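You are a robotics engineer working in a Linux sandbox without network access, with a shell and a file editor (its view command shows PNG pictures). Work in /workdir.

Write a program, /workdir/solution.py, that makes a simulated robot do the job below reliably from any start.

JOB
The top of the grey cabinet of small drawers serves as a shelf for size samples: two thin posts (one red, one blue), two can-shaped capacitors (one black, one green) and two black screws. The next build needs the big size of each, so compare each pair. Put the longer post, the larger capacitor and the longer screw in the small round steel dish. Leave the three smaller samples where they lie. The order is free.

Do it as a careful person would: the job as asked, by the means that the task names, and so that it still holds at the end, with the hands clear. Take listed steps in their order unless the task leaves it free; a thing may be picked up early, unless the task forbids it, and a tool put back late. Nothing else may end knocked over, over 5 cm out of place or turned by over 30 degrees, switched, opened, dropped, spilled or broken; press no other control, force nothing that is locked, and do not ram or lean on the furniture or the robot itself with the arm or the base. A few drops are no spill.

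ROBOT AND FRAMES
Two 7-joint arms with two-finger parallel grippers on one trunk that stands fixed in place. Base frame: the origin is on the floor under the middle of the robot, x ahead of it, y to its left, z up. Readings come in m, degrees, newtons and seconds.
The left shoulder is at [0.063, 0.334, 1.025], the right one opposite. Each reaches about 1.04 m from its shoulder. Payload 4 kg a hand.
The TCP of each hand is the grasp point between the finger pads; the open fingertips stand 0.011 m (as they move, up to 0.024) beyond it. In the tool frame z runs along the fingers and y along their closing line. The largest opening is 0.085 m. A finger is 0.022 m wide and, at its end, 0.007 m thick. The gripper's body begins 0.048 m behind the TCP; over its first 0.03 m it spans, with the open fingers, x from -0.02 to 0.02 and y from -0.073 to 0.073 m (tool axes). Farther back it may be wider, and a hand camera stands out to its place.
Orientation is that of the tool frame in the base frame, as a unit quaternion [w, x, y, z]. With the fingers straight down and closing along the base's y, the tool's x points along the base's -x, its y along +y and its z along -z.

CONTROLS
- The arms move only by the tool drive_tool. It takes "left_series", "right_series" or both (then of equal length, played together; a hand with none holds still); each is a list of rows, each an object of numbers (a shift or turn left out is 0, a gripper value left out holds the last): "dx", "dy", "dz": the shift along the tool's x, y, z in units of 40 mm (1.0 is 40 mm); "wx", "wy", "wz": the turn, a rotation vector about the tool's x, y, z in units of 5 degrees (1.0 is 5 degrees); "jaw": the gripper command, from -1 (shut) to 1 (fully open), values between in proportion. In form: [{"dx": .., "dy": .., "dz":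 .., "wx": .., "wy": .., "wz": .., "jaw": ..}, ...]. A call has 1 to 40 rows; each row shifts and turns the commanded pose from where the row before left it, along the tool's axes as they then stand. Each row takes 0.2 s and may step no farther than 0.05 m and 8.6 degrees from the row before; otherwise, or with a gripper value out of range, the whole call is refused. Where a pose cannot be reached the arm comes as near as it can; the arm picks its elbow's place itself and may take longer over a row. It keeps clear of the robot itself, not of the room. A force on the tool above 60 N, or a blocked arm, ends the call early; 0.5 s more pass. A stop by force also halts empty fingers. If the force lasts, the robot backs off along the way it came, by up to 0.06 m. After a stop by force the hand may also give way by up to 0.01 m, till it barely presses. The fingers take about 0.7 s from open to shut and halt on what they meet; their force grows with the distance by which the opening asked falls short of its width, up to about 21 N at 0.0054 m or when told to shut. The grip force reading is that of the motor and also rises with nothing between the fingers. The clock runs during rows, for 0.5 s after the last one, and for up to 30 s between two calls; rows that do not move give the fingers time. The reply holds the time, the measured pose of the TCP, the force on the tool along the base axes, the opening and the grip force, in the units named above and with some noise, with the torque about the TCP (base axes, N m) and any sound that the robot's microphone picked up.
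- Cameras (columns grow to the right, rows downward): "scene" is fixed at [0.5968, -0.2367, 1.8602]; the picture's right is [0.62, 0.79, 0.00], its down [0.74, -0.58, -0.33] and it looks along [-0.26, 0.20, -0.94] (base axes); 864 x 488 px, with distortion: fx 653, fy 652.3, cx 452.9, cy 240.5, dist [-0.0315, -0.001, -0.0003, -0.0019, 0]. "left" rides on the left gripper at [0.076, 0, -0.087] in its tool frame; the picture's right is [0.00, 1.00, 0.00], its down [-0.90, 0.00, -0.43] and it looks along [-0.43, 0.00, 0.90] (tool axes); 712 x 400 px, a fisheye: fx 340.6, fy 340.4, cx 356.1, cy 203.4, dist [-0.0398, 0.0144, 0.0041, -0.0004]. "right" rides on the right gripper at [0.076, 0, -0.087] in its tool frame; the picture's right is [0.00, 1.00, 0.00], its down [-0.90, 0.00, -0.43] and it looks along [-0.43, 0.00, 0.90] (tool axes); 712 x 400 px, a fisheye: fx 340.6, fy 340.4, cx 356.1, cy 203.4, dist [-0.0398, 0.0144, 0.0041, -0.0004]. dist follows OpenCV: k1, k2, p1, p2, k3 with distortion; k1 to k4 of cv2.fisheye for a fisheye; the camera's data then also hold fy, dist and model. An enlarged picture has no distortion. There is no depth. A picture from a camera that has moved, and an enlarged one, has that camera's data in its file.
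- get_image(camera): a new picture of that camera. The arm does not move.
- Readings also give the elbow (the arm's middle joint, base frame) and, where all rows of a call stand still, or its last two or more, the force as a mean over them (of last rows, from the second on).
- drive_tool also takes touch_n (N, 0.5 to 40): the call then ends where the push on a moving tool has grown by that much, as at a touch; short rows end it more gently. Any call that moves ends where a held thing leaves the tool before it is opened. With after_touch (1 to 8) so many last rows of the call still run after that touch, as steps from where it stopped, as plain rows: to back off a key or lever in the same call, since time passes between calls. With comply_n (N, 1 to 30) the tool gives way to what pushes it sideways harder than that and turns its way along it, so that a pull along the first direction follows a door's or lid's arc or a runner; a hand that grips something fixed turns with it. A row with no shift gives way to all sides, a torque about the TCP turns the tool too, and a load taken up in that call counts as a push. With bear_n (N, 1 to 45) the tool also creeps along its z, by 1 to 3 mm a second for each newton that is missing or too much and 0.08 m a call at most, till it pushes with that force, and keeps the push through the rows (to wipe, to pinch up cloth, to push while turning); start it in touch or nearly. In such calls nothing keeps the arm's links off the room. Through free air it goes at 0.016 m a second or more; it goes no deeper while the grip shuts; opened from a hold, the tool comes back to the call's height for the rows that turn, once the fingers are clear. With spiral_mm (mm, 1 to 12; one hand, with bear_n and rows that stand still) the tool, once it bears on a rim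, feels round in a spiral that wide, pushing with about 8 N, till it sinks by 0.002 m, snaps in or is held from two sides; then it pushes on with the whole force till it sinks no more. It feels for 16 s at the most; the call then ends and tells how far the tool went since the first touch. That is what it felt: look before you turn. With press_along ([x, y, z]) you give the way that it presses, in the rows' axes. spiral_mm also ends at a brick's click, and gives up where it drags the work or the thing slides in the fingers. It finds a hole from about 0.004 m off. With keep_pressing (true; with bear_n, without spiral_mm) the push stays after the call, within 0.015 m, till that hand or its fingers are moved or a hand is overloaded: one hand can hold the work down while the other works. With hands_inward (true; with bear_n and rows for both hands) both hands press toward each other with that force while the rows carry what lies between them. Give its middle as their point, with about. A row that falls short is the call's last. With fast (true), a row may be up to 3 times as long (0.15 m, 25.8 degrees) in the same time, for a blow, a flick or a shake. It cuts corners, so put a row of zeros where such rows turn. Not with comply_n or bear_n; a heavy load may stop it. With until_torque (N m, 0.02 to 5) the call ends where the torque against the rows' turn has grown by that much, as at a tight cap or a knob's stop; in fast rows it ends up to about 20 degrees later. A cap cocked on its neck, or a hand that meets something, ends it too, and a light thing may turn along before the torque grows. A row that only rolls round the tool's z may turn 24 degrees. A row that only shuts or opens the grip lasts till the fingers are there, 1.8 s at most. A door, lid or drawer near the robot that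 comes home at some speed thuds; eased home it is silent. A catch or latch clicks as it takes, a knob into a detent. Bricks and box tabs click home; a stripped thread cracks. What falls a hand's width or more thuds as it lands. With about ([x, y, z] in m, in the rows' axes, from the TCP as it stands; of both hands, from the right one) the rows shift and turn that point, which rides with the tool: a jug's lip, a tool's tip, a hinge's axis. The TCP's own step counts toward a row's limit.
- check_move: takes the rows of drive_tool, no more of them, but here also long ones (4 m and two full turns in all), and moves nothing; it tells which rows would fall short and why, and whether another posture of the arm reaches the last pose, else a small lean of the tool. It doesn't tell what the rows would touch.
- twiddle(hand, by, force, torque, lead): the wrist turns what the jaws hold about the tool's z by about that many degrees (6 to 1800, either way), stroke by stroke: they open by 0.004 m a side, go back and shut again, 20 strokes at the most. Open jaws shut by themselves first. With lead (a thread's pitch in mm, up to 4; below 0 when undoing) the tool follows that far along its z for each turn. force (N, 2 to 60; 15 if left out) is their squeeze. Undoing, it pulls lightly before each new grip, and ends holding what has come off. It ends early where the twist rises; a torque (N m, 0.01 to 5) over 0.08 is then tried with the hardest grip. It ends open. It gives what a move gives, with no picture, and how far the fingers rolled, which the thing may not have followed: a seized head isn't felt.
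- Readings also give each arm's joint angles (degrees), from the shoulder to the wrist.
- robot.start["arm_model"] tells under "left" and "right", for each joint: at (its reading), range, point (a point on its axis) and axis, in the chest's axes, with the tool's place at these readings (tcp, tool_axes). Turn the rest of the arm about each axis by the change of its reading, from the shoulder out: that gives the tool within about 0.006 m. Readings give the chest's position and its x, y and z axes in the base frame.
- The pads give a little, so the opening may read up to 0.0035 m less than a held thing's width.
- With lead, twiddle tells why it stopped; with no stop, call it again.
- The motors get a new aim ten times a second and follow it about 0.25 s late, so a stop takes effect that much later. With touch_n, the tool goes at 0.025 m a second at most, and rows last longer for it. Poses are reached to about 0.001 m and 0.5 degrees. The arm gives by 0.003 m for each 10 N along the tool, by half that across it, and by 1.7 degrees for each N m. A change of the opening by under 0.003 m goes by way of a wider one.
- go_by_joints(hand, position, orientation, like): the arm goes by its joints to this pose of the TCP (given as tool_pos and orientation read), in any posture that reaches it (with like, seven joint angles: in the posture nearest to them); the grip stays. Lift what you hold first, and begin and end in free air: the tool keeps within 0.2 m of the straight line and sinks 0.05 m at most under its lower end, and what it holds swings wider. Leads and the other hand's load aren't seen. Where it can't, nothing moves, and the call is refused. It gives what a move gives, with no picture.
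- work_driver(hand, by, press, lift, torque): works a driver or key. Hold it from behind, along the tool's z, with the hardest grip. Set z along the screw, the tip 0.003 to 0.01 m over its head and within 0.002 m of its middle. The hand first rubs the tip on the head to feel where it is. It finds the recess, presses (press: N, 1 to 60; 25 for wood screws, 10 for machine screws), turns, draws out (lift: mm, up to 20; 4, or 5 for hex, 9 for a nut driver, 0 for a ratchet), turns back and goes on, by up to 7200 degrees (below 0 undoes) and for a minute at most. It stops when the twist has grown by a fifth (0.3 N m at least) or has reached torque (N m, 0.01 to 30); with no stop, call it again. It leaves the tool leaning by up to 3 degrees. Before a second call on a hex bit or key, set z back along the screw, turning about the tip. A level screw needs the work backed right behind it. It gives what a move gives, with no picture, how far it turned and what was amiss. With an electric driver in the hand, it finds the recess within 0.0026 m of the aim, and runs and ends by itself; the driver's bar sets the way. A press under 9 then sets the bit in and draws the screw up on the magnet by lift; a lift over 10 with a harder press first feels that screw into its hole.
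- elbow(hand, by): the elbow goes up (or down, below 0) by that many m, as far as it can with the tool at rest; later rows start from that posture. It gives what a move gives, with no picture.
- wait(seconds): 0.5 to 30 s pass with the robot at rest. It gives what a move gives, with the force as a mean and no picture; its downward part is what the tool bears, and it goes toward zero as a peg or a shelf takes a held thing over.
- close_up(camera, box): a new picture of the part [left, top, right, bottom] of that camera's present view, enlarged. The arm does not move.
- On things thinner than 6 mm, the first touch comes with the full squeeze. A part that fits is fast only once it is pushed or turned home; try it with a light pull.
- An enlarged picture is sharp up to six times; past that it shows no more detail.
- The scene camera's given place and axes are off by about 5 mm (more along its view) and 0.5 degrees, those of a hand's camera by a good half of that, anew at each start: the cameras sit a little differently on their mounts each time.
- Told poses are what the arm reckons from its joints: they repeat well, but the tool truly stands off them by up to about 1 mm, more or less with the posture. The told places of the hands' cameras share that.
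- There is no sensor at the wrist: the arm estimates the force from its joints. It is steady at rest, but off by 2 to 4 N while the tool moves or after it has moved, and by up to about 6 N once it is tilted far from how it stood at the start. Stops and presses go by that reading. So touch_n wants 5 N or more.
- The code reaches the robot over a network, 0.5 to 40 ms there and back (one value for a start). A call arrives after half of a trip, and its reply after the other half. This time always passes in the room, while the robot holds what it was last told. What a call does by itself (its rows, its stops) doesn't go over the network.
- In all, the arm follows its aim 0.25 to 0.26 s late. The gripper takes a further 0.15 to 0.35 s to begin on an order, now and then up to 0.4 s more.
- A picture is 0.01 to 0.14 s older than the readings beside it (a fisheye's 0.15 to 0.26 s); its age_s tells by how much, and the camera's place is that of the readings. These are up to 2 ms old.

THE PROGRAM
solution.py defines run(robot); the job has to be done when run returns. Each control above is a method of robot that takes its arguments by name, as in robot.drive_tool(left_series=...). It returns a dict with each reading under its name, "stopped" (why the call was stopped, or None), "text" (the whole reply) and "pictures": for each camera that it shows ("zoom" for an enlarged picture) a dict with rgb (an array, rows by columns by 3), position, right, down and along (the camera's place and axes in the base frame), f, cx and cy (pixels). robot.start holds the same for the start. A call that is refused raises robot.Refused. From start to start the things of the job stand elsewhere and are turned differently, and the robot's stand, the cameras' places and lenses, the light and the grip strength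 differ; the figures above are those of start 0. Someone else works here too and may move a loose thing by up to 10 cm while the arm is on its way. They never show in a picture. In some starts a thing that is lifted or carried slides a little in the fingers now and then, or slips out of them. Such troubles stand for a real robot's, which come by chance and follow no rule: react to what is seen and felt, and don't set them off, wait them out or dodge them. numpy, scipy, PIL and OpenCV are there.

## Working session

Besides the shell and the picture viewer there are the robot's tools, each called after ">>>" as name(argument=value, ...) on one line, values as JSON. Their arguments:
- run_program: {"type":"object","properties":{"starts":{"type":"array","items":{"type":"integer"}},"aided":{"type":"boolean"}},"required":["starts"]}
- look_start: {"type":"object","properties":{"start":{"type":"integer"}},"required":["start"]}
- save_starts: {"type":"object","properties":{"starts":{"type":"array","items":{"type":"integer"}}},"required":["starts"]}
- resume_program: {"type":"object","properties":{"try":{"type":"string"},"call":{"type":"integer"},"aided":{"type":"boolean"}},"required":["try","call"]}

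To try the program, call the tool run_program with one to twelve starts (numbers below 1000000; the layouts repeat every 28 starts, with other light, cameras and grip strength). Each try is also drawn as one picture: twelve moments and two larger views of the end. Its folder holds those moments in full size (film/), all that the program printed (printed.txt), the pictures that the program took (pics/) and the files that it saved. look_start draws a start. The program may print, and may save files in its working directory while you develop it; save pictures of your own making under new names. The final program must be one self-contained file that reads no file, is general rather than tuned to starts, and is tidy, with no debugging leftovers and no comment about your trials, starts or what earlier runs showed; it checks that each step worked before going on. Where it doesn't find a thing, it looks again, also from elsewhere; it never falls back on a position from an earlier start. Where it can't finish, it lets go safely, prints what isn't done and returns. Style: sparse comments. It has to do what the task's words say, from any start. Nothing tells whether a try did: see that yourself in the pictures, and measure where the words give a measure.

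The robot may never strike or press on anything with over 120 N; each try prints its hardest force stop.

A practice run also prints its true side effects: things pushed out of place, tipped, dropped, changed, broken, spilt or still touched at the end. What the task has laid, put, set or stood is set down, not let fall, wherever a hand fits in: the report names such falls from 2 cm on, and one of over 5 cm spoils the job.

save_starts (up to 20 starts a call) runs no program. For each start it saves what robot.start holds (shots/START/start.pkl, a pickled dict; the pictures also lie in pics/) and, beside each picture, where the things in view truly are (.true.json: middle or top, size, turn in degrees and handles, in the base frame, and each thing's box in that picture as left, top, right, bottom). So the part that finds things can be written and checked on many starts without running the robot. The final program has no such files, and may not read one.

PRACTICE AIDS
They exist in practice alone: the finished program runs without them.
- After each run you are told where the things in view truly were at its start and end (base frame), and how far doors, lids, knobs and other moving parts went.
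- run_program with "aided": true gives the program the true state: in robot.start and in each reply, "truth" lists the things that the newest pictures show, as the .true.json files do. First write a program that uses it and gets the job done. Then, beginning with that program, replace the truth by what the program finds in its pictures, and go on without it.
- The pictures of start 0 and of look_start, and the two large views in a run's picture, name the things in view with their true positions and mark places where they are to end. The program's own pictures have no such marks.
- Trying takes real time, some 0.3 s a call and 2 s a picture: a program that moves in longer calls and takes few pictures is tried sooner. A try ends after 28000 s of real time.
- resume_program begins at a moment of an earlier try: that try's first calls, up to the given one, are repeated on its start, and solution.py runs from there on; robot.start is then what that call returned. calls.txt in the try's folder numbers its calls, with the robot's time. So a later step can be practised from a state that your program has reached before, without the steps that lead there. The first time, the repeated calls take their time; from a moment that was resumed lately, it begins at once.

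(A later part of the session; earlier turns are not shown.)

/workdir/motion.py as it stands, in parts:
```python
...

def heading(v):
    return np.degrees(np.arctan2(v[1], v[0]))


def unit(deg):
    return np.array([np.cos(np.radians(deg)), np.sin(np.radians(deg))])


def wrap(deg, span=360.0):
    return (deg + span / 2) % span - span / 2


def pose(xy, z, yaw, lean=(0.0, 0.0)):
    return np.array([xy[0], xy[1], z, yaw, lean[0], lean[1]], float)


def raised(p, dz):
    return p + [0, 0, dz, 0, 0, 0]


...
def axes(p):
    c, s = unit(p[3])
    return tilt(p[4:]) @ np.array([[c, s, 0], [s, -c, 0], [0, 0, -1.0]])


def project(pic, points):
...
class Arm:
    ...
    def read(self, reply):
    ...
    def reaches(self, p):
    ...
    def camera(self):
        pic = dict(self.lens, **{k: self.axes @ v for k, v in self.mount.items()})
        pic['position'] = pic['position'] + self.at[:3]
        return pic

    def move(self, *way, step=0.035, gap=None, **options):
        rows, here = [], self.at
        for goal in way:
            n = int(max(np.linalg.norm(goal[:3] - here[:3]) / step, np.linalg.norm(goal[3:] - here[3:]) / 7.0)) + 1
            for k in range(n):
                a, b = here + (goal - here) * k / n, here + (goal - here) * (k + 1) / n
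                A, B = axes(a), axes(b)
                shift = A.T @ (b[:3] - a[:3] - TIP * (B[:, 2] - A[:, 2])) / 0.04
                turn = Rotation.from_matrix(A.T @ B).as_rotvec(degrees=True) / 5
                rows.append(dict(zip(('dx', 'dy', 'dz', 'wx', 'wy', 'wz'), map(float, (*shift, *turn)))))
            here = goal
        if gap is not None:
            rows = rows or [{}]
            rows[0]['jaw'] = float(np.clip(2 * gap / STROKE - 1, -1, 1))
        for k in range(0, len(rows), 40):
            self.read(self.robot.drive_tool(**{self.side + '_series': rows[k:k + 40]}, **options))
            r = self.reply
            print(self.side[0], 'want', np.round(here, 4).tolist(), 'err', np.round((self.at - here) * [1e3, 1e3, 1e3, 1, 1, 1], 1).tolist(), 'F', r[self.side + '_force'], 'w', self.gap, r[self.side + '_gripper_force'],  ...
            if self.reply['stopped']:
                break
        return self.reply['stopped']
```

View /workdir/v/a.png

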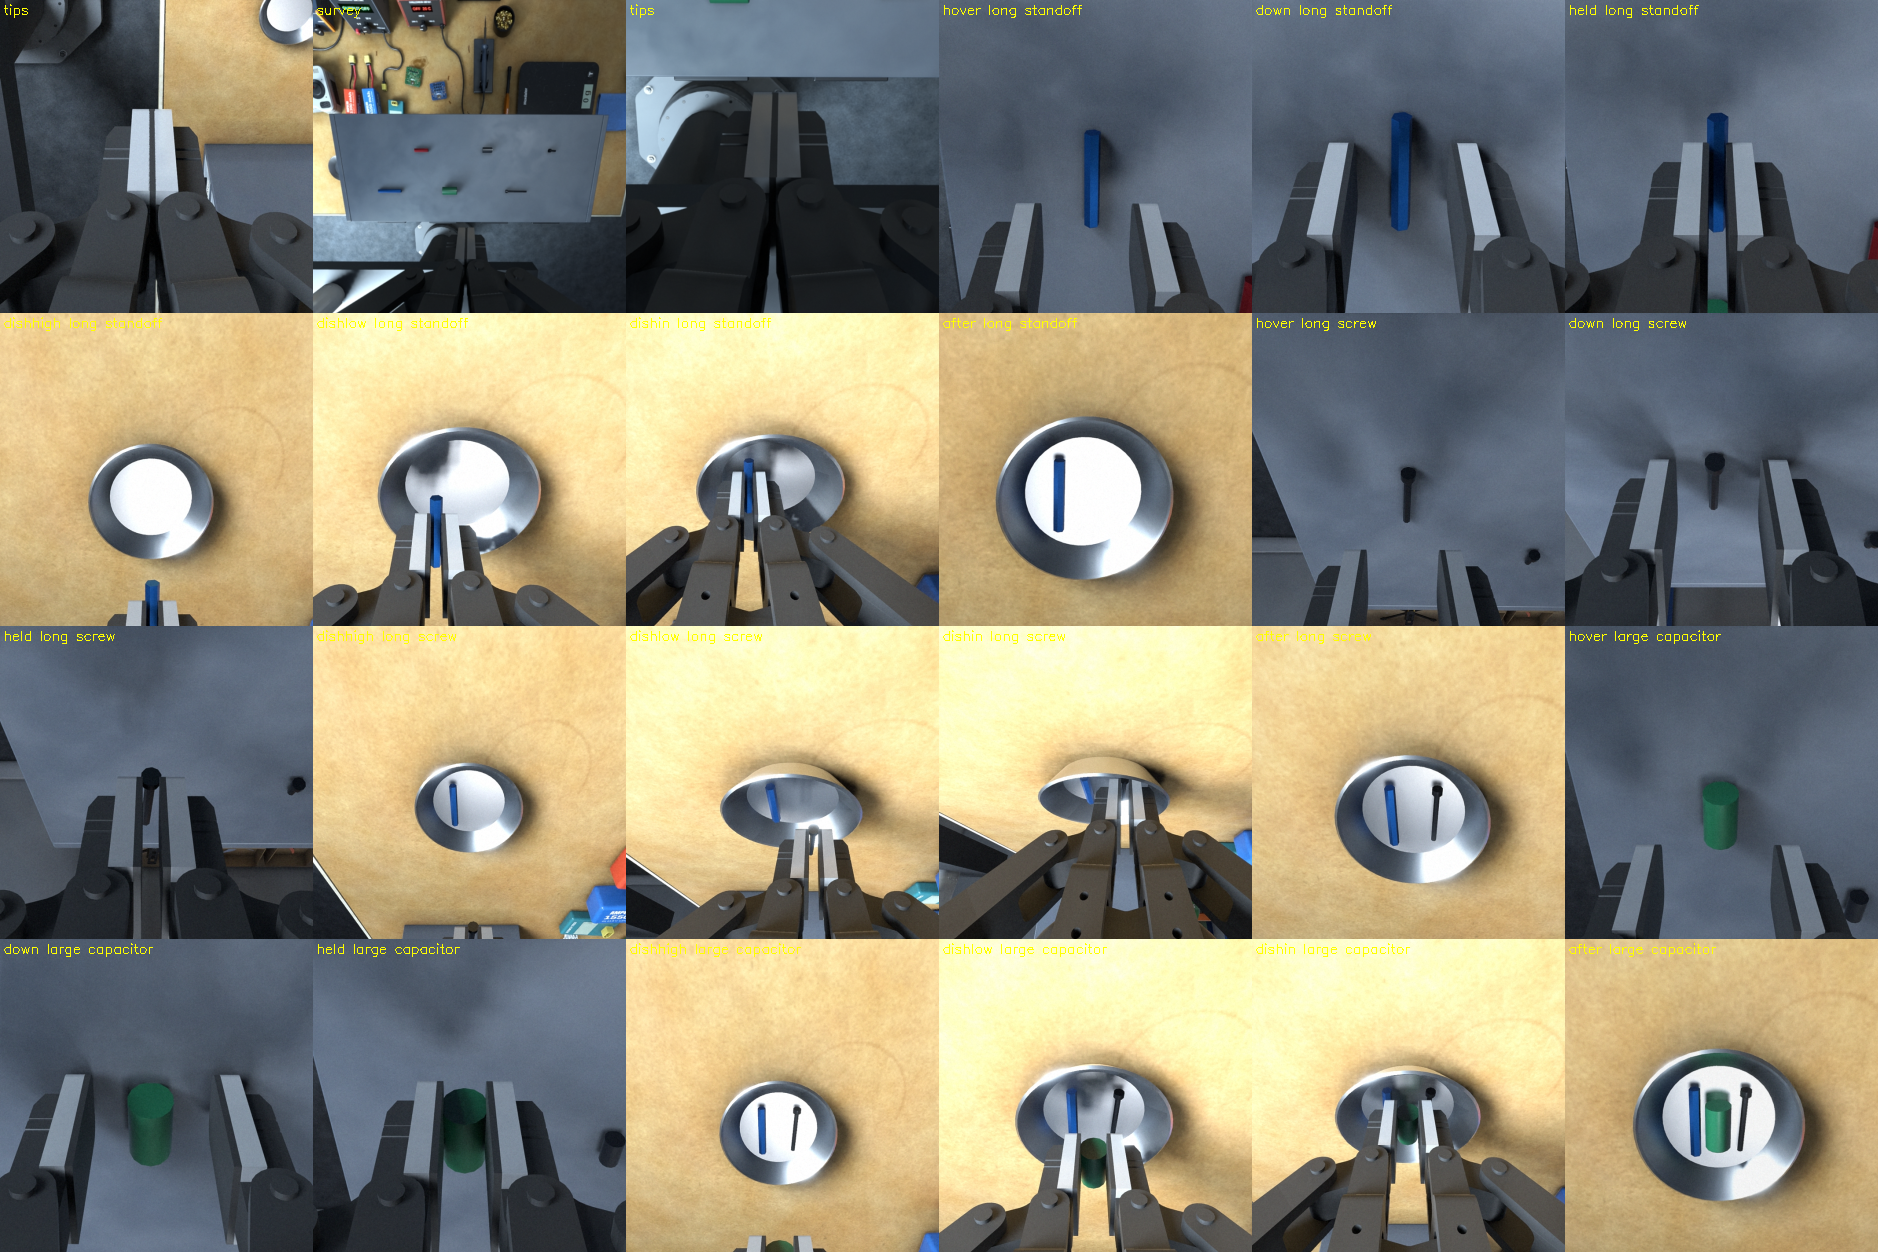

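```bash
cd /workdir; python3 - <<'E'
s=open('motion.py').read()
s=s.replace("            print(self.side[0], 'want'","            log(self.side[0], 'want'")
s=s.replace("def heading(v):","LOG = []\ndef log(*a):\n    LOG.append(' '.join(map(str, a)))\n\n\ndef heading(v):",1)
open('motion.py','w').write(s)
E
cat motion.py > solution.py; cat >> solution.py <<'E'

import pickle
def run(robot):
    T = {}
    data = []
    def learn(r):
        for t in r.get('truth', []): T[t['name']] = t
    learn(robot.start)
    L, R = Arm(robot, 'left'), Arm(robot, 'right')
    def zoom(arm, pts, tag):
        uv = project(arm.camera(), pts)
        box = [max(0, int(uv[:, 0].min())), max(0, int(uv[:, 1].min())), min(712, int(uv[:, 0].max())), min(400, int(uv[:, 1].max()))]
        r = robot.close_up(camera=arm.side, box=box); learn(r)
        p = r['pictures']['zoom']
        log('zoom', tag, box, p['f'], p['cx'], p['cy'], p['rgb'].shape)
        data.append(dict(tag=tag, pic=p, side=arm.side, at=arm.at.copy(), axes=arm.axes.copy(), gap=arm.gap, truth={k: dict(v) for k, v in T.items()}))
    def sq(c, z, a, b=None):
        b = b or a
        return np.array([[c[0] + i * a, c[1] + j * b, z] for i in (-1, 0, 1) for j in (-1, 0, 1)])
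    pos = lambda n: np.array(T[n]['centre'])
    def corner(xy, z, yaw, lean):
        p = pose(xy, z, yaw, -unit(yaw) * lean)
        p[:3] += axes(p)[:, 0] * 0.011
        return p
    cab = pos('large capacitor')[:2] + [0.028, -0.029]
    parkR = pose((0.33, -0.42), 1.20, 0)
    L.move(corner((cab[0] - 0.02, cab[1] + 0.36), 1.08, -90, 25), gap=0)
    zoom(L, L.at[:3] + np.array([[i, j, k] for i in (-.02, .02) for j in (-.02, .02) for k in (-0.01, 0.03)]), 'tips')
    zoom(L, sq(cab + [-0.02, 0.38], 0.75, 0.17, 0.2), 'bench')
    R.move(pose(cab - [0.051, 0], 1.196, 0, (-12, 0)), gap=0)
    zoom(R, sq(cab, 1.05, 0.09, 0.21), 'survey')
    R.move(parkR)
    try:
      for name, lane, width in (('long standoff', -0.012, 0.005), ('long screw', 0.012, 0.003), ('large capacitor', 0, 0.012)):
        for attempt in range(4):
            s = pos(name); yaw = -90 + wrap(T[name]['yaw'] + 90, 180); zs = 1.05 if s[2] > 1 else 0.75
            if s[2] < 0.7 or (s[2] < 1 and s[1] < cab[1] + 0.29) or np.linalg.norm(s - pos('steel parts dish')) < 0.06: print('SKIP', name, s); break
            for lean in range(25, 50, 5):
                g = corner(s, zs, yaw, lean)
                if L.reaches(g) and L.reaches(raised(g, 0.03)): break
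            log('PICK', name, s, 'lean', lean)
            if zs > 1 and L.at[2] < 1.07:
                L.move(corner((cab[0] - 0.02, cab[1] + 0.36), 0.9, -90, lean), corner((cab[0] - 0.02, cab[1] + 0.28), 1.09, -90, lean))
            if zs < 1: L.move(raised(g, 0.10))
            L.move(raised(g, 0.03), gap=width + 0.02)
            zoom(L, sq(s, zs, 0.045), 'hover ' + name)
            if np.linalg.norm(pos(name) - s) > 0.004: print('MOVED1', name, s, pos(name), T[name]['yaw']); continue
            L.move(raised(g, 0.008), step=0.012)
            L.move(raised(g, -0.005), step=0.002, touch_n=5)
            zoom(L, sq(s, zs, 0.035), 'down ' + name)
            if np.linalg.norm(pos(name) - s) > 0.004: print('MOVED2', name, s, pos(name), T[name]['yaw']); L.move(raised(g, 0.03)); continue
            L.move(raised(L.at, 0.0005))
            L.move(gap=0)
            L.move(raised(g, 0.03), step=0.008)
            learn(L.reply)
            rel = lambda: np.round(1e3 * L.axes.T @ (pos(name) - L.at[:3]), 0).tolist()
            log('held at', rel(), T[name]['yaw'], L.gap); r0 = rel()
            if pos(name)[2] < zs + 0.015: print('NOT HELD', name, L.reply['stopped']); continue
            d = pos('steel parts dish')
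            way = [corner((cab[0] - 0.02, cab[1] + 0.24), zs + 0.03, -90, lean), corner((cab[0] - 0.02, cab[1] + 0.40), 0.80, -90, lean)] if zs > 1 else [corner(s, 0.795, yaw, lean)]
            t0 = L.reply['time_s']
            if L.move(*way, corner(d[:2] + [lane, 0], 0.795, -90, lean), step=0.035):
                learn(L.reply); was = L.at.copy(); dt = L.reply['time_s'] - t0
                L.move(raised(L.at, max(0.01, 0.98 - L.at[2]))); zoom(L, sq(L.at, 0.75, 0.16), 'lost ' + name); print('LOST', name, 'hand', np.round(was[:3] - [*cab, 0], 3), 'thing', np.round(pos(name) - [*cab, 0], 3), T[name]['yaw'], 'dt %.1f' % dt); continue
            zoom(L, sq(d, 0.76, 0.06), 'dishlow ' + name)
            print('carried', name, lean, r0, rel(), T[name]['yaw'], L.gap)
            if np.linalg.norm(d - pos('steel parts dish')) > 0.003: print('DISH MOVED', d, pos('steel parts dish'))
            d = pos('steel parts dish')
            L.move(corner(d[:2] + [lane, 0], 0.78, -90, lean), corner(d[:2] + [lane, 0], 0.768, -90, lean), step=0.015)
            L.move(corner(d[:2] + [lane, 0], 0.748 if lane else 0.76, -90, lean), step=0.003, touch_n=5)
            zoom(L, sq(d, 0.76, 0.06), 'dishin ' + name)
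            if np.linalg.norm(d - pos('steel parts dish')) > 0.003: print('DISH MOVED2', d, pos('steel parts dish'))
            L.move(raised(L.at, 0.001))
            L.move(gap=width + 0.005)
            L.move(corner(d[:2] + [0, 0.04], 0.85, -90, lean), step=0.02)
            zoom(L, sq(d, 0.76, 0.06), 'after ' + name)
            log('after', pos(name), T[name]['yaw'], 'dish', pos('steel parts dish'))
            break
    finally:
        pickle.dump(data, open('data.pkl', 'wb'))
        open('log.txt', 'w').write('\n'.join(LOG))
E
```

```text
(no output)
```

>>> run_program(starts=[12,1,2,3,9,23], aided=true)

```text
start 12: the program ran to its end; ended at 82 s after 59 calls; force stops 0; side effects: none; picture: runs/005_start12/film.png
truly, at the start (base frame, m): long standoff middle [0.541, -0.078, 1.053], turned -90.0 degrees; steel parts dish middle [0.476, 0.229, 0.759], turned -117.0 degrees; large capacitor middle [0.542, -0.171, 1.056], turned -90.0 degrees; long screw middle [0.541, -0.274, 1.053], turned -90.0 degrees; ferrite ring middle [0.51, -0.234, 0.983], turned -84.0 degrees; landing skid middle [0.536, -0.037, 0.984], turned -86.0 degrees; SKIDS drawer middle [0.564, -0.054, 0.999], slid to 0.0 (shut 0.0, open 0.125); small capacitor middle [0.601, -0.227, 1.054], turned -90.0 degrees; plug cover middle [0.51, -0.34, 0.985], turned -100.0 degrees; FERRITES drawer middle [0.564, -0.248, 0.999], slid to 0.0 (shut 0.0, open 0.125); SPACERS drawer middle [0.564, -0.151, 0.999], slid to 0.0 (shut 0.0, open 0.125); short standoff middle [0.601, -0.13, 1.053], turned -90.0 degrees; plug cover middle [0.536, -0.338, 0.985], turned -80.0 degrees; short screw middle [0.601, -0.323, 1.053], turned -90.0 degrees; PLUG CAPS drawer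 middle [0.564, -0.345, 0.999], slid to 0.0 (shut 0.0, open 0.125); CAPS 470 drawer middle [0.564, -0.054, 0.926], slid to 0.0 (shut 0.0, open 0.125)
truly, at the end (base frame, m): long standoff middle [0.464, 0.23, 0.757], turned -90.0 degrees; steel parts dish middle [0.476, 0.229, 0.759], turned -117.0 degrees; large capacitor middle [0.476, 0.229, 0.76], turned -90.0 degrees; long screw middle [0.486, 0.231, 0.756], turned -91.0 degrees; plug cover middle [0.51, -0.34, 0.985], turned -100.0 degrees; radio controller middle [0.796, 0.261, 0.769], turned -84.0 degrees; landing skid middle [0.536, -0.037, 0.984], turned -86.0 degrees; pitch stick gimbal middle [0.789, 0.216, 0.786], turned to -0.0 degrees (shut -22.0, open 22.0); PLUG CAPS drawer middle [0.564, -0.346, 0.999], slid to 0.0 (shut 0.0, open 0.125); battery pack middle [0.76, 0.135, 0.764], turned -4.0 degrees; landing skid middle [0.51, -0.046, 0.984], turned -91.0 degrees; short screw middle [0.601, -0.323, 1.053], turned -90.0 degrees; M3 x 30 drawer middle [0.564, -0.055, 0.853], slid to 0.0 (shut 0.0, open 0.125); CAPS 470 drawer middle [0.564, -0.055, 0.926], slid to 0.0 (shut 0.0, open 0.125); PROP NUTS drawer middle [0.564, -0.055, 0.78], slid to 0.0 (shut 0.0, open 0.125); ferrite ring middle [0.51, -0.234, 0.983], turned -84.0 degrees
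truly, parts that move: SKIDS drawer slides from 0 (shut) to 125 (open) mm: 0 at the start, 0 to 0 on the way, 0 at the end; FERRITES drawer slides from 0 (shut) to 125 (open) mm: 0 at the start, 0 to 0 on the way, 0 at the end; SPACERS drawer slides from 0 (shut) to 125 (open) mm: 0 at the start, 0 to 0 on the way, 0 at the end; PLUG CAPS drawer slides from 0 (shut) to 125 (open) mm: 0 at the start, 0 to 0 on the way, 0 at the end; CAPS 470 drawer slides from 0 (shut) to 125 (open) mm: 0 at the start, 0 to 0 on the way, 0 at the end; M3 x 30 drawer slides from 0 (shut) to 125 (open) mm: 0 at the start, 0 to 0 on the way, 0 at the end; CAPS 1000 drawer slides from 0 (shut) to 125 (open) mm: 0 at the start, 0 to 0 on the way, 0 at the end; WASHERS drawer slides from 0 (shut) to 125 (open) mm: 0 at the start, 0 to 0 on the way, 0 at the end
carried long standoff 25 [-11.0, 1.0, -4.0] [-11.0, 1.0, -4.0] -91.0 0.0052
carried long screw 35 [-11.0, 1.0, -3.0] [-10.0, 0.0, -3.0] -91.0 0.0027
carried large capacitor 25 [-8.0, 1.0, -5.0] [-10.0, 0.0, -3.0] -90.0 0.012

start 1: the program ran to its end; ended at 74 s after 59 calls; force stops 0; side effects: none; picture: runs/005_start1/film.png
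truly, at the start (base frame, m): long standoff middle [0.491, -0.028, 1.053], turned -90.0 degrees; steel parts dish middle [0.53, 0.245, 0.759], turned 178.0 degrees; large capacitor middle [0.492, -0.121, 1.056], turned -90.0 degrees; long screw middle [0.491, -0.224, 1.053], turned -90.0 degrees; SKIDS drawer middle [0.514, -0.005, 0.999], slid to 0.0 (shut 0.0, open 0.125); small capacitor middle [0.551, -0.177, 1.054], turned -90.0 degrees; ferrite ring middle [0.46, -0.184, 0.983], turned -84.0 degrees; short standoff middle [0.551, -0.08, 1.053], turned -90.0 degrees; FERRITES drawer middle [0.514, -0.199, 0.999], slid to 0.0 (shut 0.0, open 0.125); plug cover middle [0.46, -0.29, 0.985], turned -100.0 degrees; SPACERS drawer middle [0.514, -0.102, 0.999], slid to 0.0 (shut 0.0, open 0.125); PLUG CAPS drawer middle [0.514, -0.296, 0.999], slid to 0.0 (shut 0.0, open 0.125); CAPS 470 drawer middle [0.514, -0.005, 0.926], slid to 0.0 (shut 0.0, open 0.125); WASHERS drawer middle [0.514, -0.199, 0.926], slid to 0.0 (shut 0.0, open 0.125); CAPS 1000 drawer middle [0.514, -0.102, 0.926], slid to 0.0 (shut 0.0, open 0.125); GROMMETS drawer middle [0.514, -0.296, 0.926], slid to 0.0 (shut 0.0, open 0.125)
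truly, at the end (base frame, m): long standoff middle [0.518, 0.246, 0.757], turned -90.0 degrees; steel parts dish middle [0.53, 0.245, 0.759], turned 178.0 degrees; large capacitor middle [0.53, 0.247, 0.76], turned -92.0 degrees; long screw middle [0.542, 0.246, 0.757], turned -90.0 degrees; pitch stick gimbal middle [0.739, 0.266, 0.786], turned to -0.0 degrees (shut -22.0, open 22.0); radio controller middle [0.746, 0.311, 0.769], turned -84.0 degrees; battery pack middle [0.71, 0.185, 0.764], turned -4.0 degrees; battery pack middle [0.708, 0.128, 0.766], turned 3.0 degrees; M3 x 30 drawer middle [0.514, -0.005, 0.853], slid to 0.0 (shut 0.0, open 0.125); CAPS 470 drawer middle [0.514, -0.005, 0.926], slid to 0.0 (shut 0.0, open 0.125); battery checker middle [0.69, 0.065, 0.761], turned -95.0 degrees; plug cover middle [0.46, -0.29, 0.985], turned -100.0 degrees; PROP NUTS drawer middle [0.514, -0.005, 0.78], slid to 0.0 (shut 0.0, open 0.125); black battery wire middle [0.778, 0.137, 0.758]; SKIDS drawer middle [0.514, -0.005, 0.999], slid to 0.0 (shut 0.0, open 0.125); PLUG CAPS drawer middle [0.514, -0.296, 0.999], slid to 0.0 (shut 0.0, open 0.125)
truly, parts that move: SKIDS drawer slides from 0 (shut) to 125 (open) mm: 0 at the start, 0 to 0 on the way, 0 at the end; FERRITES drawer slides from 0 (shut) to 125 (open) mm: 0 at the start, 0 to 0 on the way, 0 at the end; SPACERS drawer slides from 0 (shut) to 125 (open) mm: 0 at the start, 0 to 0 on the way, 0 at the end; PLUG CAPS drawer slides from 0 (shut) to 125 (open) mm: 0 at the start, 0 to 0 on the way, 0 at the end; CAPS 470 drawer slides from 0 (shut) to 125 (open) mm: 0 at the start, 0 to 0 on the way, 0 at the end; WASHERS drawer slides from 0 (shut) to 125 (open) mm: 0 at the start, 0 to 0 on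 the way, 0 at the end; CAPS 1000 drawer slides from 0 (shut) to 125 (open) mm: 0 at the start, 0 to 0 on the way, 0 at the end; GROMMETS drawer slides from 0 (shut) to 125 (open) mm: 0 at the start, 0 to 0 on the way, 0 at the end
carried long standoff 25 [-11.0, 1.0, -4.0] [-10.0, -0.0, -3.0] -89.0 0.0052
carried long screw 25 [-10.0, 1.0, -4.0] [-10.0, -0.0, -4.0] -90.0 0.0029
carried large capacitor 25 [-8.0, 0.0, -6.0] [-8.0, 0.0, -6.0] -90.0 0.012

start 2: the program ran to its end; ended at 97 s after 78 calls; force stops 0; side effects: short standoff was pushed out of place; picture: runs/005_start2/film.png
truly, at the start (base frame, m): long standoff middle [0.491, 0.022, 1.053], turned -90.0 degrees; steel parts dish middle [0.441, 0.214, 0.759], turned -126.0 degrees; large capacitor middle [0.492, -0.071, 1.056], turned -90.0 degrees; long screw middle [0.491, -0.174, 1.053], turned -90.0 degrees; ferrite ring middle [0.46, -0.134, 0.983], turned -84.0 degrees; small capacitor middle [0.551, -0.127, 1.054], turned -90.0 degrees; plug cover middle [0.46, -0.24, 0.985], turned -100.0 degrees; FERRITES drawer middle [0.514, -0.149, 0.999], slid to 0.0 (shut 0.0, open 0.125); PLUG CAPS drawer middle [0.514, -0.246, 0.999], slid to 0.0 (shut 0.0, open 0.125); SKIDS drawer middle [0.514, 0.045, 0.999], slid to 0.0 (shut 0.0, open 0.125); short standoff middle [0.551, -0.03, 1.053], turned -90.0 degrees; SPACERS drawer middle [0.514, -0.052, 0.999], slid to 0.0 (shut 0.0, open 0.125); WASHERS drawer middle [0.514, -0.149, 0.926], slid to 0.0 (shut 0.0, open 0.125); GROMMETS drawer middle [0.514, -0.246, 0.926], slid to 0.0 (shut 0.0, open 0.125); CAPS 470 drawer middle [0.514, 0.045, 0.926], slid to 0.0 (shut 0.0, open 0.125); CAPS 1000 drawer middle [0.514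, -0.052, 0.926], slid to 0.0 (shut 0.0, open 0.125)
truly, at the end (base frame, m): long standoff middle [0.428, 0.214, 0.757], turned -90.0 degrees; steel parts dish middle [0.441, 0.214, 0.759], turned -126.0 degrees; large capacitor middle [0.442, 0.214, 0.76], turned -89.0 degrees; long screw middle [0.452, 0.214, 0.757], turned -91.0 degrees; M3 x 30 drawer middle [0.514, 0.045, 0.853], slid to 0.0 (shut 0.0, open 0.125); CAPS 470 drawer middle [0.514, 0.045, 0.926], slid to 0.0 (shut 0.0, open 0.125); PROP NUTS drawer middle [0.514, 0.045, 0.78], slid to 0.0 (shut 0.0, open 0.125); SKIDS drawer middle [0.514, 0.045, 0.999], slid to 0.0 (shut 0.0, open 0.125); battery pack middle [0.71, 0.235, 0.764], turned -4.0 degrees; battery pack middle [0.708, 0.178, 0.766], turned 3.0 degrees; battery checker middle [0.69, 0.115, 0.761], turned -95.0 degrees; pitch stick middle [0.739, 0.316, 0.804], turned to 0.0 degrees (shut -25.0, open 25.0); M5 x 20 drawer middle [0.514, -0.052, 0.853], slid to 0.0 (shut 0.0, open 0.125); pitch stick gimbal middle [0.739, 0.316, 0.786], turned to -0.0 degrees (shut -22.0, open 22.0); CAPS 1000 drawer middle [0.514, -0.052, 0.926], slid to 0.0 (shut 0.0, open 0.125); throttle stick middle [0.721, 0.402, 0.802], turned to -25.0 degrees (shut -25.0, open 25.0)
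truly, parts that move: FERRITES drawer slides from 0 (shut) to 125 (open) mm: 0 at the start, 0 to 0 on the way, 0 at the end; PLUG CAPS drawer slides from 0 (shut) to 125 (open) mm: 0 at the start, 0 to 0 on the way, 0 at the end; SKIDS drawer slides from 0 (shut) to 125 (open) mm: 0 at the start, 0 to 0 on the way, 0 at the end; SPACERS drawer slides from 0 (shut) to 125 (open) mm: 0 at the start, 0 to 0 on the way, 0 at the end; WASHERS drawer slides from 0 (shut) to 125 (open) mm: 0 at the start, 0 to 0 on the way, 0 at the end; GROMMETS drawer slides from 0 (shut) to 125 (open) mm: 0 at the start, 0 to 0 on the way, 0 at the end; CAPS 470 drawer slides from 0 (shut) to 125 (open) mm: 0 at the start, 0 to 0 on the way, 0 at the end; CAPS 1000 drawer slides from 0 (shut) to 125 (open) mm: 0 at the start, 0 to 0 on the way, 0 at the end
NOT HELD long standoff None
carried long standoff 25 [-10.0, 0.0, -2.0] [-10.0, 1.0, -2.0] -90.0 0.0051
LOST long screw hand [-0.021  0.175  1.085] thing [-0.026  0.023  1.053] -91.0 dt 2.3
carried long screw 25 [-10.0, 0.0, -3.0] [-10.0, 0.0, -3.0] -91.0 0.0027
carried large capacitor 25 [-6.0, 0.0, -13.0] [-6.0, 0.0, -12.0] -90.0 0.0119

start 3: the program ran to its end; ended at 92 s after 73 calls; force stops 0; side effects: none; picture: runs/005_start3/film.png
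truly, at the start (base frame, m): long standoff middle [0.441, -0.078, 1.053], turned -90.0 degrees; steel parts dish middle [0.383, 0.333, 0.759], turned -147.0 degrees; large capacitor middle [0.442, -0.171, 1.056], turned -90.0 degrees; long screw middle [0.441, -0.274, 1.053], turned -90.0 degrees; short standoff middle [0.501, -0.13, 1.053], turned -90.0 degrees; small capacitor middle [0.501, -0.227, 1.054], turned -90.0 degrees; SPACERS drawer middle [0.464, -0.152, 0.999], slid to 0.0 (shut 0.0, open 0.125); FERRITES drawer middle [0.464, -0.249, 0.999], slid to 0.0 (shut 0.0, open 0.125); landing skid middle [0.41, -0.046, 0.984], turned -91.0 degrees; SKIDS drawer middle [0.464, -0.055, 0.999], slid to 0.0 (shut 0.0, open 0.125); short screw middle [0.501, -0.323, 1.053], turned -90.0 degrees; plug cover middle [0.41, -0.34, 0.985], turned -100.0 degrees; PLUG CAPS drawer middle [0.464, -0.346, 0.999], slid to 0.0 (shut 0.0, open 0.125); CAPS 1000 drawer middle [0.464, -0.152, 0.926], slid to 0.0 (shut 0.0, open 0.125); WASHERS drawer middle [0.464, -0.249, 0.926], slid to 0.0 (shut 0.0, open 0.125); CAPS 470 drawer middle [0.464, -0.055, 0.926], slid to 0.0 (shut 0.0, open 0.125)
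truly, at the end (base frame, m): long standoff middle [0.371, 0.332, 0.757], turned -91.0 degrees; steel parts dish middle [0.383, 0.333, 0.759], turned -147.0 degrees; large capacitor middle [0.384, 0.334, 0.76], turned -91.0 degrees; long screw middle [0.395, 0.333, 0.757], turned -90.0 degrees; short screw middle [0.501, -0.323, 1.053], turned -90.0 degrees; PLUG CAPS drawer middle [0.464, -0.346, 0.999], slid to 0.0 (shut 0.0, open 0.125); small capacitor middle [0.501, -0.227, 1.054], turned -90.0 degrees; FERRITES drawer middle [0.464, -0.249, 0.999], slid to 0.0 (shut 0.0, open 0.125); throttle stick gimbal middle [0.679, 0.303, 0.786], turned to -0.0 degrees (shut -22.0, open 22.0); GROMMETS drawer middle [0.464, -0.346, 0.926], slid to 0.0 (shut 0.0, open 0.125); radio controller middle [0.696, 0.261, 0.769], turned -84.0 degrees; pitch stick middle [0.689, 0.216, 0.804], turned to 0.0 degrees (shut -25.0, open 25.0); pitch stick gimbal middle [0.689, 0.216, 0.786], turned to -0.0 degrees (shut -22.0, open 22.0); WASHERS drawer middle [0.464, -0.249, 0.926], slid to 0.0 (shut 0.0, open 0.125); SPACERS drawer middle [0.464, -0.152, 0.999], slid to 0.0 (shut 0.0, open 0.125); short standoff middle [0.501, -0.13, 1.053], turned -90.0 degrees
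truly, parts that move: SPACERS drawer slides from 0 (shut) to 125 (open) mm: 0 at the start, 0 to 0 on the way, 0 at the end; FERRITES drawer slides from 0 (shut) to 125 (open) mm: 0 at the start, 0 to 0 on the way, 0 at the end; SKIDS drawer slides from 0 (shut) to 125 (open) mm: 0 at the start, 0 to 0 on the way, 0 at the end; PLUG CAPS drawer slides from 0 (shut) to 125 (open) mm: 0 at the start, 0 to 0 on the way, 0 at the end; CAPS 1000 drawer slides from 0 (shut) to 125 (open) mm: 0 at the start, 0 to 0 on the way, 0 at the end; WASHERS drawer slides from 0 (shut) to 125 (open) mm: 0 at the start, 0 to 0 on the way, 0 at the end; CAPS 470 drawer slides from 0 (shut) to 125 (open) mm: 0 at the start, 0 to 0 on the way, 0 at the end; M3 x 30 drawer slides from 0 (shut) to 125 (open) mm: 0 at the start, 0 to 0 on the way, 0 at the end
MOVED1 long standoff [ 0.441 -0.078  1.053] [ 0.502 -0.077  1.053] -90.0
carried long standoff 25 [-10.0, 0.0, -2.0] [-9.0, 0.0, -3.0] -91.0 0.0053
carried long screw 25 [-10.0, -0.0, -3.0] [-10.0, 1.0, -2.0] -89.0 0.0028
LOST large capacitor hand [-0.018  0.265  1.024] thing [-0.022  0.182  1.056] -90.0 dt 2.6
carried large capacitor 25 [-9.0, 0.0, -6.0] [-8.0, 0.0, -6.0] -90.0 0.012

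start 9: the program ran to its end; ended at 112 s after 90 calls; force stops 0; side effects: none; picture: runs/005_start9/film.png
truly, at the start (base frame, m): long standoff middle [0.541, -0.028, 1.053], turned -90.0 degrees; steel parts dish middle [0.532, 0.138, 0.759], turned -110.0 degrees; large capacitor middle [0.542, -0.121, 1.056], turned -90.0 degrees; long screw middle [0.541, -0.224, 1.053], turned -90.0 degrees; landing skid middle [0.536, 0.013, 0.984], turned -86.0 degrees; SKIDS drawer middle [0.564, -0.005, 0.999], slid to 0.0 (shut 0.0, open 0.125); ferrite ring middle [0.51, -0.184, 0.983], turned -84.0 degrees; short standoff middle [0.601, -0.08, 1.053], turned -90.0 degrees; small capacitor middle [0.601, -0.177, 1.054], turned -90.0 degrees; plug cover middle [0.51, -0.29, 0.985], turned -100.0 degrees; SPACERS drawer middle [0.564, -0.102, 0.999], slid to 0.0 (shut 0.0, open 0.125); FERRITES drawer middle [0.564, -0.199, 0.999], slid to 0.0 (shut 0.0, open 0.125); CAPS 470 drawer middle [0.564, -0.005, 0.926], slid to 0.0 (shut 0.0, open 0.125); PLUG CAPS drawer middle [0.564, -0.296, 0.999], slid to 0.0 (shut 0.0, open 0.125); CAPS 1000 drawer middle [0.564, -0.102, 0.926], slid to 0.0 (shut 0.0, open 0.125); WASHERS drawer middle [0.564, -0.199, 0.926], slid to 0.0 (shut 0.0, open 0.125)
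truly, at the end (base frame, m): long standoff middle [0.521, 0.138, 0.757], turned -90.0 degrees; steel parts dish middle [0.532, 0.138, 0.759], turned -110.0 degrees; large capacitor middle [0.532, 0.139, 0.76], turned -91.0 degrees; long screw middle [0.544, 0.139, 0.756], turned -90.0 degrees; M3 x 30 drawer middle [0.564, -0.005, 0.853], slid to 0.0 (shut 0.0, open 0.125); CAPS 470 drawer middle [0.564, -0.005, 0.926], slid to 0.0 (shut 0.0, open 0.125); landing skid middle [0.536, 0.013, 0.984], turned -86.0 degrees; landing skid middle [0.51, 0.004, 0.984], turned -91.0 degrees; PROP NUTS drawer middle [0.564, -0.005, 0.78], slid to 0.0 (shut 0.0, open 0.125); SKIDS drawer middle [0.564, -0.005, 0.999], slid to 0.0 (shut 0.0, open 0.125); battery pack middle [0.76, 0.185, 0.764], turned -4.0 degrees; battery pack middle [0.758, 0.128, 0.766], turned 3.0 degrees; battery checker middle [0.74, 0.065, 0.761], turned -95.0 degrees; pitch stick middle [0.789, 0.266, 0.804], turned to 0.0 degrees (shut -25.0, open 25.0); M5 x 20 drawer middle [0.564, -0.102, 0.853], slid to 0.0 (shut 0.0, open 0.125); pitch stick gimbal middle [0.789, 0.266, 0.786], turned to -0.0 degrees (shut -22.0, open 22.0)
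truly, parts that move: SKIDS drawer slides from 0 (shut) to 125 (open) mm: 0 at the start, 0 to 0 on the way, 0 at the end; SPACERS drawer slides from 0 (shut) to 125 (open) mm: 0 at the start, 0 to 0 on the way, 0 at the end; FERRITES drawer slides from 0 (shut) to 125 (open) mm: 0 at the start, 0 to 0 on the way, 0 at the end; CAPS 470 drawer slides from 0 (shut) to 125 (open) mm: 0 at the start, 0 to 0 on the way, 0 at the end; PLUG CAPS drawer slides from 0 (shut) to 125 (open) mm: 0 at the start, 0 to 0 on the way, 0 at the end; CAPS 1000 drawer slides from 0 (shut) to 125 (open) mm: 0 at the start, 0 to 0 on the way, 0 at the end; WASHERS drawer slides from 0 (shut) to 125 (open) mm: 0 at the start, 0 to 0 on the way, 0 at the end; M3 x 30 drawer slides from 0 (shut) to 125 (open) mm: 0 at the start, 0 to 0 on the way, 0 at the end
carried long standoff 25 [-10.0, 0.0, -2.0] [-10.0, 1.0, -2.0] -90.0 0.0052
LOST long screw hand [-0.021  0.245  1.063] thing [-0.026  0.112  1.053] -89.0 dt 2.7
LOST long screw hand [-0.02   0.25   1.047] thing [-0.025  0.135  1.053] -90.0 dt 1.9
NOT HELD long screw None
carried long screw 25 [-11.0, -0.0, -1.0] [-10.0, 0.0, -2.0] -89.0 0.0029
carried large capacitor 25 [-9.0, 0.0, -6.0] [-9.0, 0.0, -5.0] -90.0 0.012

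start 23: the program ran to its end; ended at 82 s after 63 calls; force stops 0; side effects: none; picture: runs/005_start23/film.png
truly, at the start (base frame, m): long standoff middle [0.491, -0.028, 1.053], turned -90.0 degrees; steel parts dish middle [0.549, 0.12, 0.759], turned -105.0 degrees; large capacitor middle [0.492, -0.121, 1.056], turned -90.0 degrees; long screw middle [0.491, -0.224, 1.053], turned -90.0 degrees; ferrite ring middle [0.46, -0.184, 0.983], turned -84.0 degrees; landing skid middle [0.486, 0.013, 0.984], turned -86.0 degrees; small capacitor middle [0.551, -0.177, 1.054], turned -90.0 degrees; SKIDS drawer middle [0.514, -0.005, 0.999], slid to 0.0 (shut 0.0, open 0.125); plug cover middle [0.46, -0.29, 0.985], turned -100.0 degrees; FERRITES drawer middle [0.514, -0.199, 0.999], slid to 0.0 (shut 0.0, open 0.125); short standoff middle [0.551, -0.08, 1.053], turned -90.0 degrees; SPACERS drawer middle [0.514, -0.102, 0.999], slid to 0.0 (shut 0.0, open 0.125); PLUG CAPS drawer middle [0.514, -0.296, 0.999], slid to 0.0 (shut 0.0, open 0.125); CAPS 470 drawer middle [0.514, -0.005, 0.926], slid to 0.0 (shut 0.0, open 0.125); WASHERS drawer middle [0.514, -0.199, 0.926], slid to 0.0 (shut 0.0, open 0.125); CAPS 1000 drawer middle [0.514, -0.102, 0.926], slid to 0.0 (shut 0.0, open 0.125)
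truly, at the end (base frame, m): long standoff middle [0.537, 0.121, 0.757], turned -90.0 degrees; steel parts dish middle [0.549, 0.12, 0.759], turned -105.0 degrees; large capacitor middle [0.549, 0.12, 0.76], turned -89.0 degrees; long screw middle [0.561, 0.12, 0.757], turned -90.0 degrees; M3 x 30 drawer middle [0.514, -0.005, 0.853], slid to 0.0 (shut 0.0, open 0.125); CAPS 470 drawer middle [0.514, -0.005, 0.926], slid to 0.0 (shut 0.0, open 0.125); PROP NUTS drawer middle [0.514, -0.005, 0.78], slid to 0.0 (shut 0.0, open 0.125); battery pack middle [0.708, 0.128, 0.766], turned 3.0 degrees; battery pack middle [0.71, 0.185, 0.764], turned -4.0 degrees; SKIDS drawer middle [0.514, -0.005, 0.999], slid to 0.0 (shut 0.0, open 0.125); battery checker middle [0.69, 0.065, 0.761], turned -95.0 degrees; pitch stick gimbal middle [0.739, 0.266, 0.786], turned to -0.0 degrees (shut -22.0, open 22.0); test lead socket middle [0.763, 0.095, 0.754], turned -90.0 degrees; red battery wire middle [0.778, 0.175, 0.758]; black battery wire middle [0.778, 0.137, 0.758]; black battery wire middle [0.779, 0.185, 0.758]
truly, parts that move: SKIDS drawer slides from 0 (shut) to 125 (open) mm: 0 at the start, 0 to 0 on the way, 0 at the end; FERRITES drawer slides from 0 (shut) to 125 (open) mm: 0 at the start, 0 to 0 on the way, 0 at the end; SPACERS drawer slides from 0 (shut) to 125 (open) mm: 0 at the start, 0 to 0 on the way, 0 at the end; PLUG CAPS drawer slides from 0 (shut) to 125 (open) mm: 0 at the start, 0 to 0 on the way, 0 at the end; CAPS 470 drawer slides from 0 (shut) to 125 (open) mm: 0 at the start, 0 to 0 on the way, 0 at the end; WASHERS drawer slides from 0 (shut) to 125 (open) mm: 0 at the start, 0 to 0 on the way, 0 at the end; CAPS 1000 drawer slides from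 0 (shut) to 125 (open) mm: 0 at the start, 0 to 0 on the way, 0 at the end; M3 x 30 drawer slides from 0 (shut) to 125 (open) mm: 0 at the start, 0 to 0 on the way, 0 at the end
MOVED1 long standoff [ 0.491 -0.028  1.053] [ 0.527 -0.027  1.052] -90.0
MOVED1 long standoff [ 0.527 -0.027  1.052] [ 0.574 -0.027  1.053] -90.0
carried long standoff 25 [-10.0, 0.0, -3.0] [-10.0, 0.0, -3.0] -90.0 0.0052
carried long screw 25 [-10.0, -0.0, -2.0] [-10.0, 0.0, -3.0] -90.0 0.003
carried large capacitor 25 [-8.0, -0.0, -5.0] [-8.0, -0.0, -5.0] -90.0 0.0118
```

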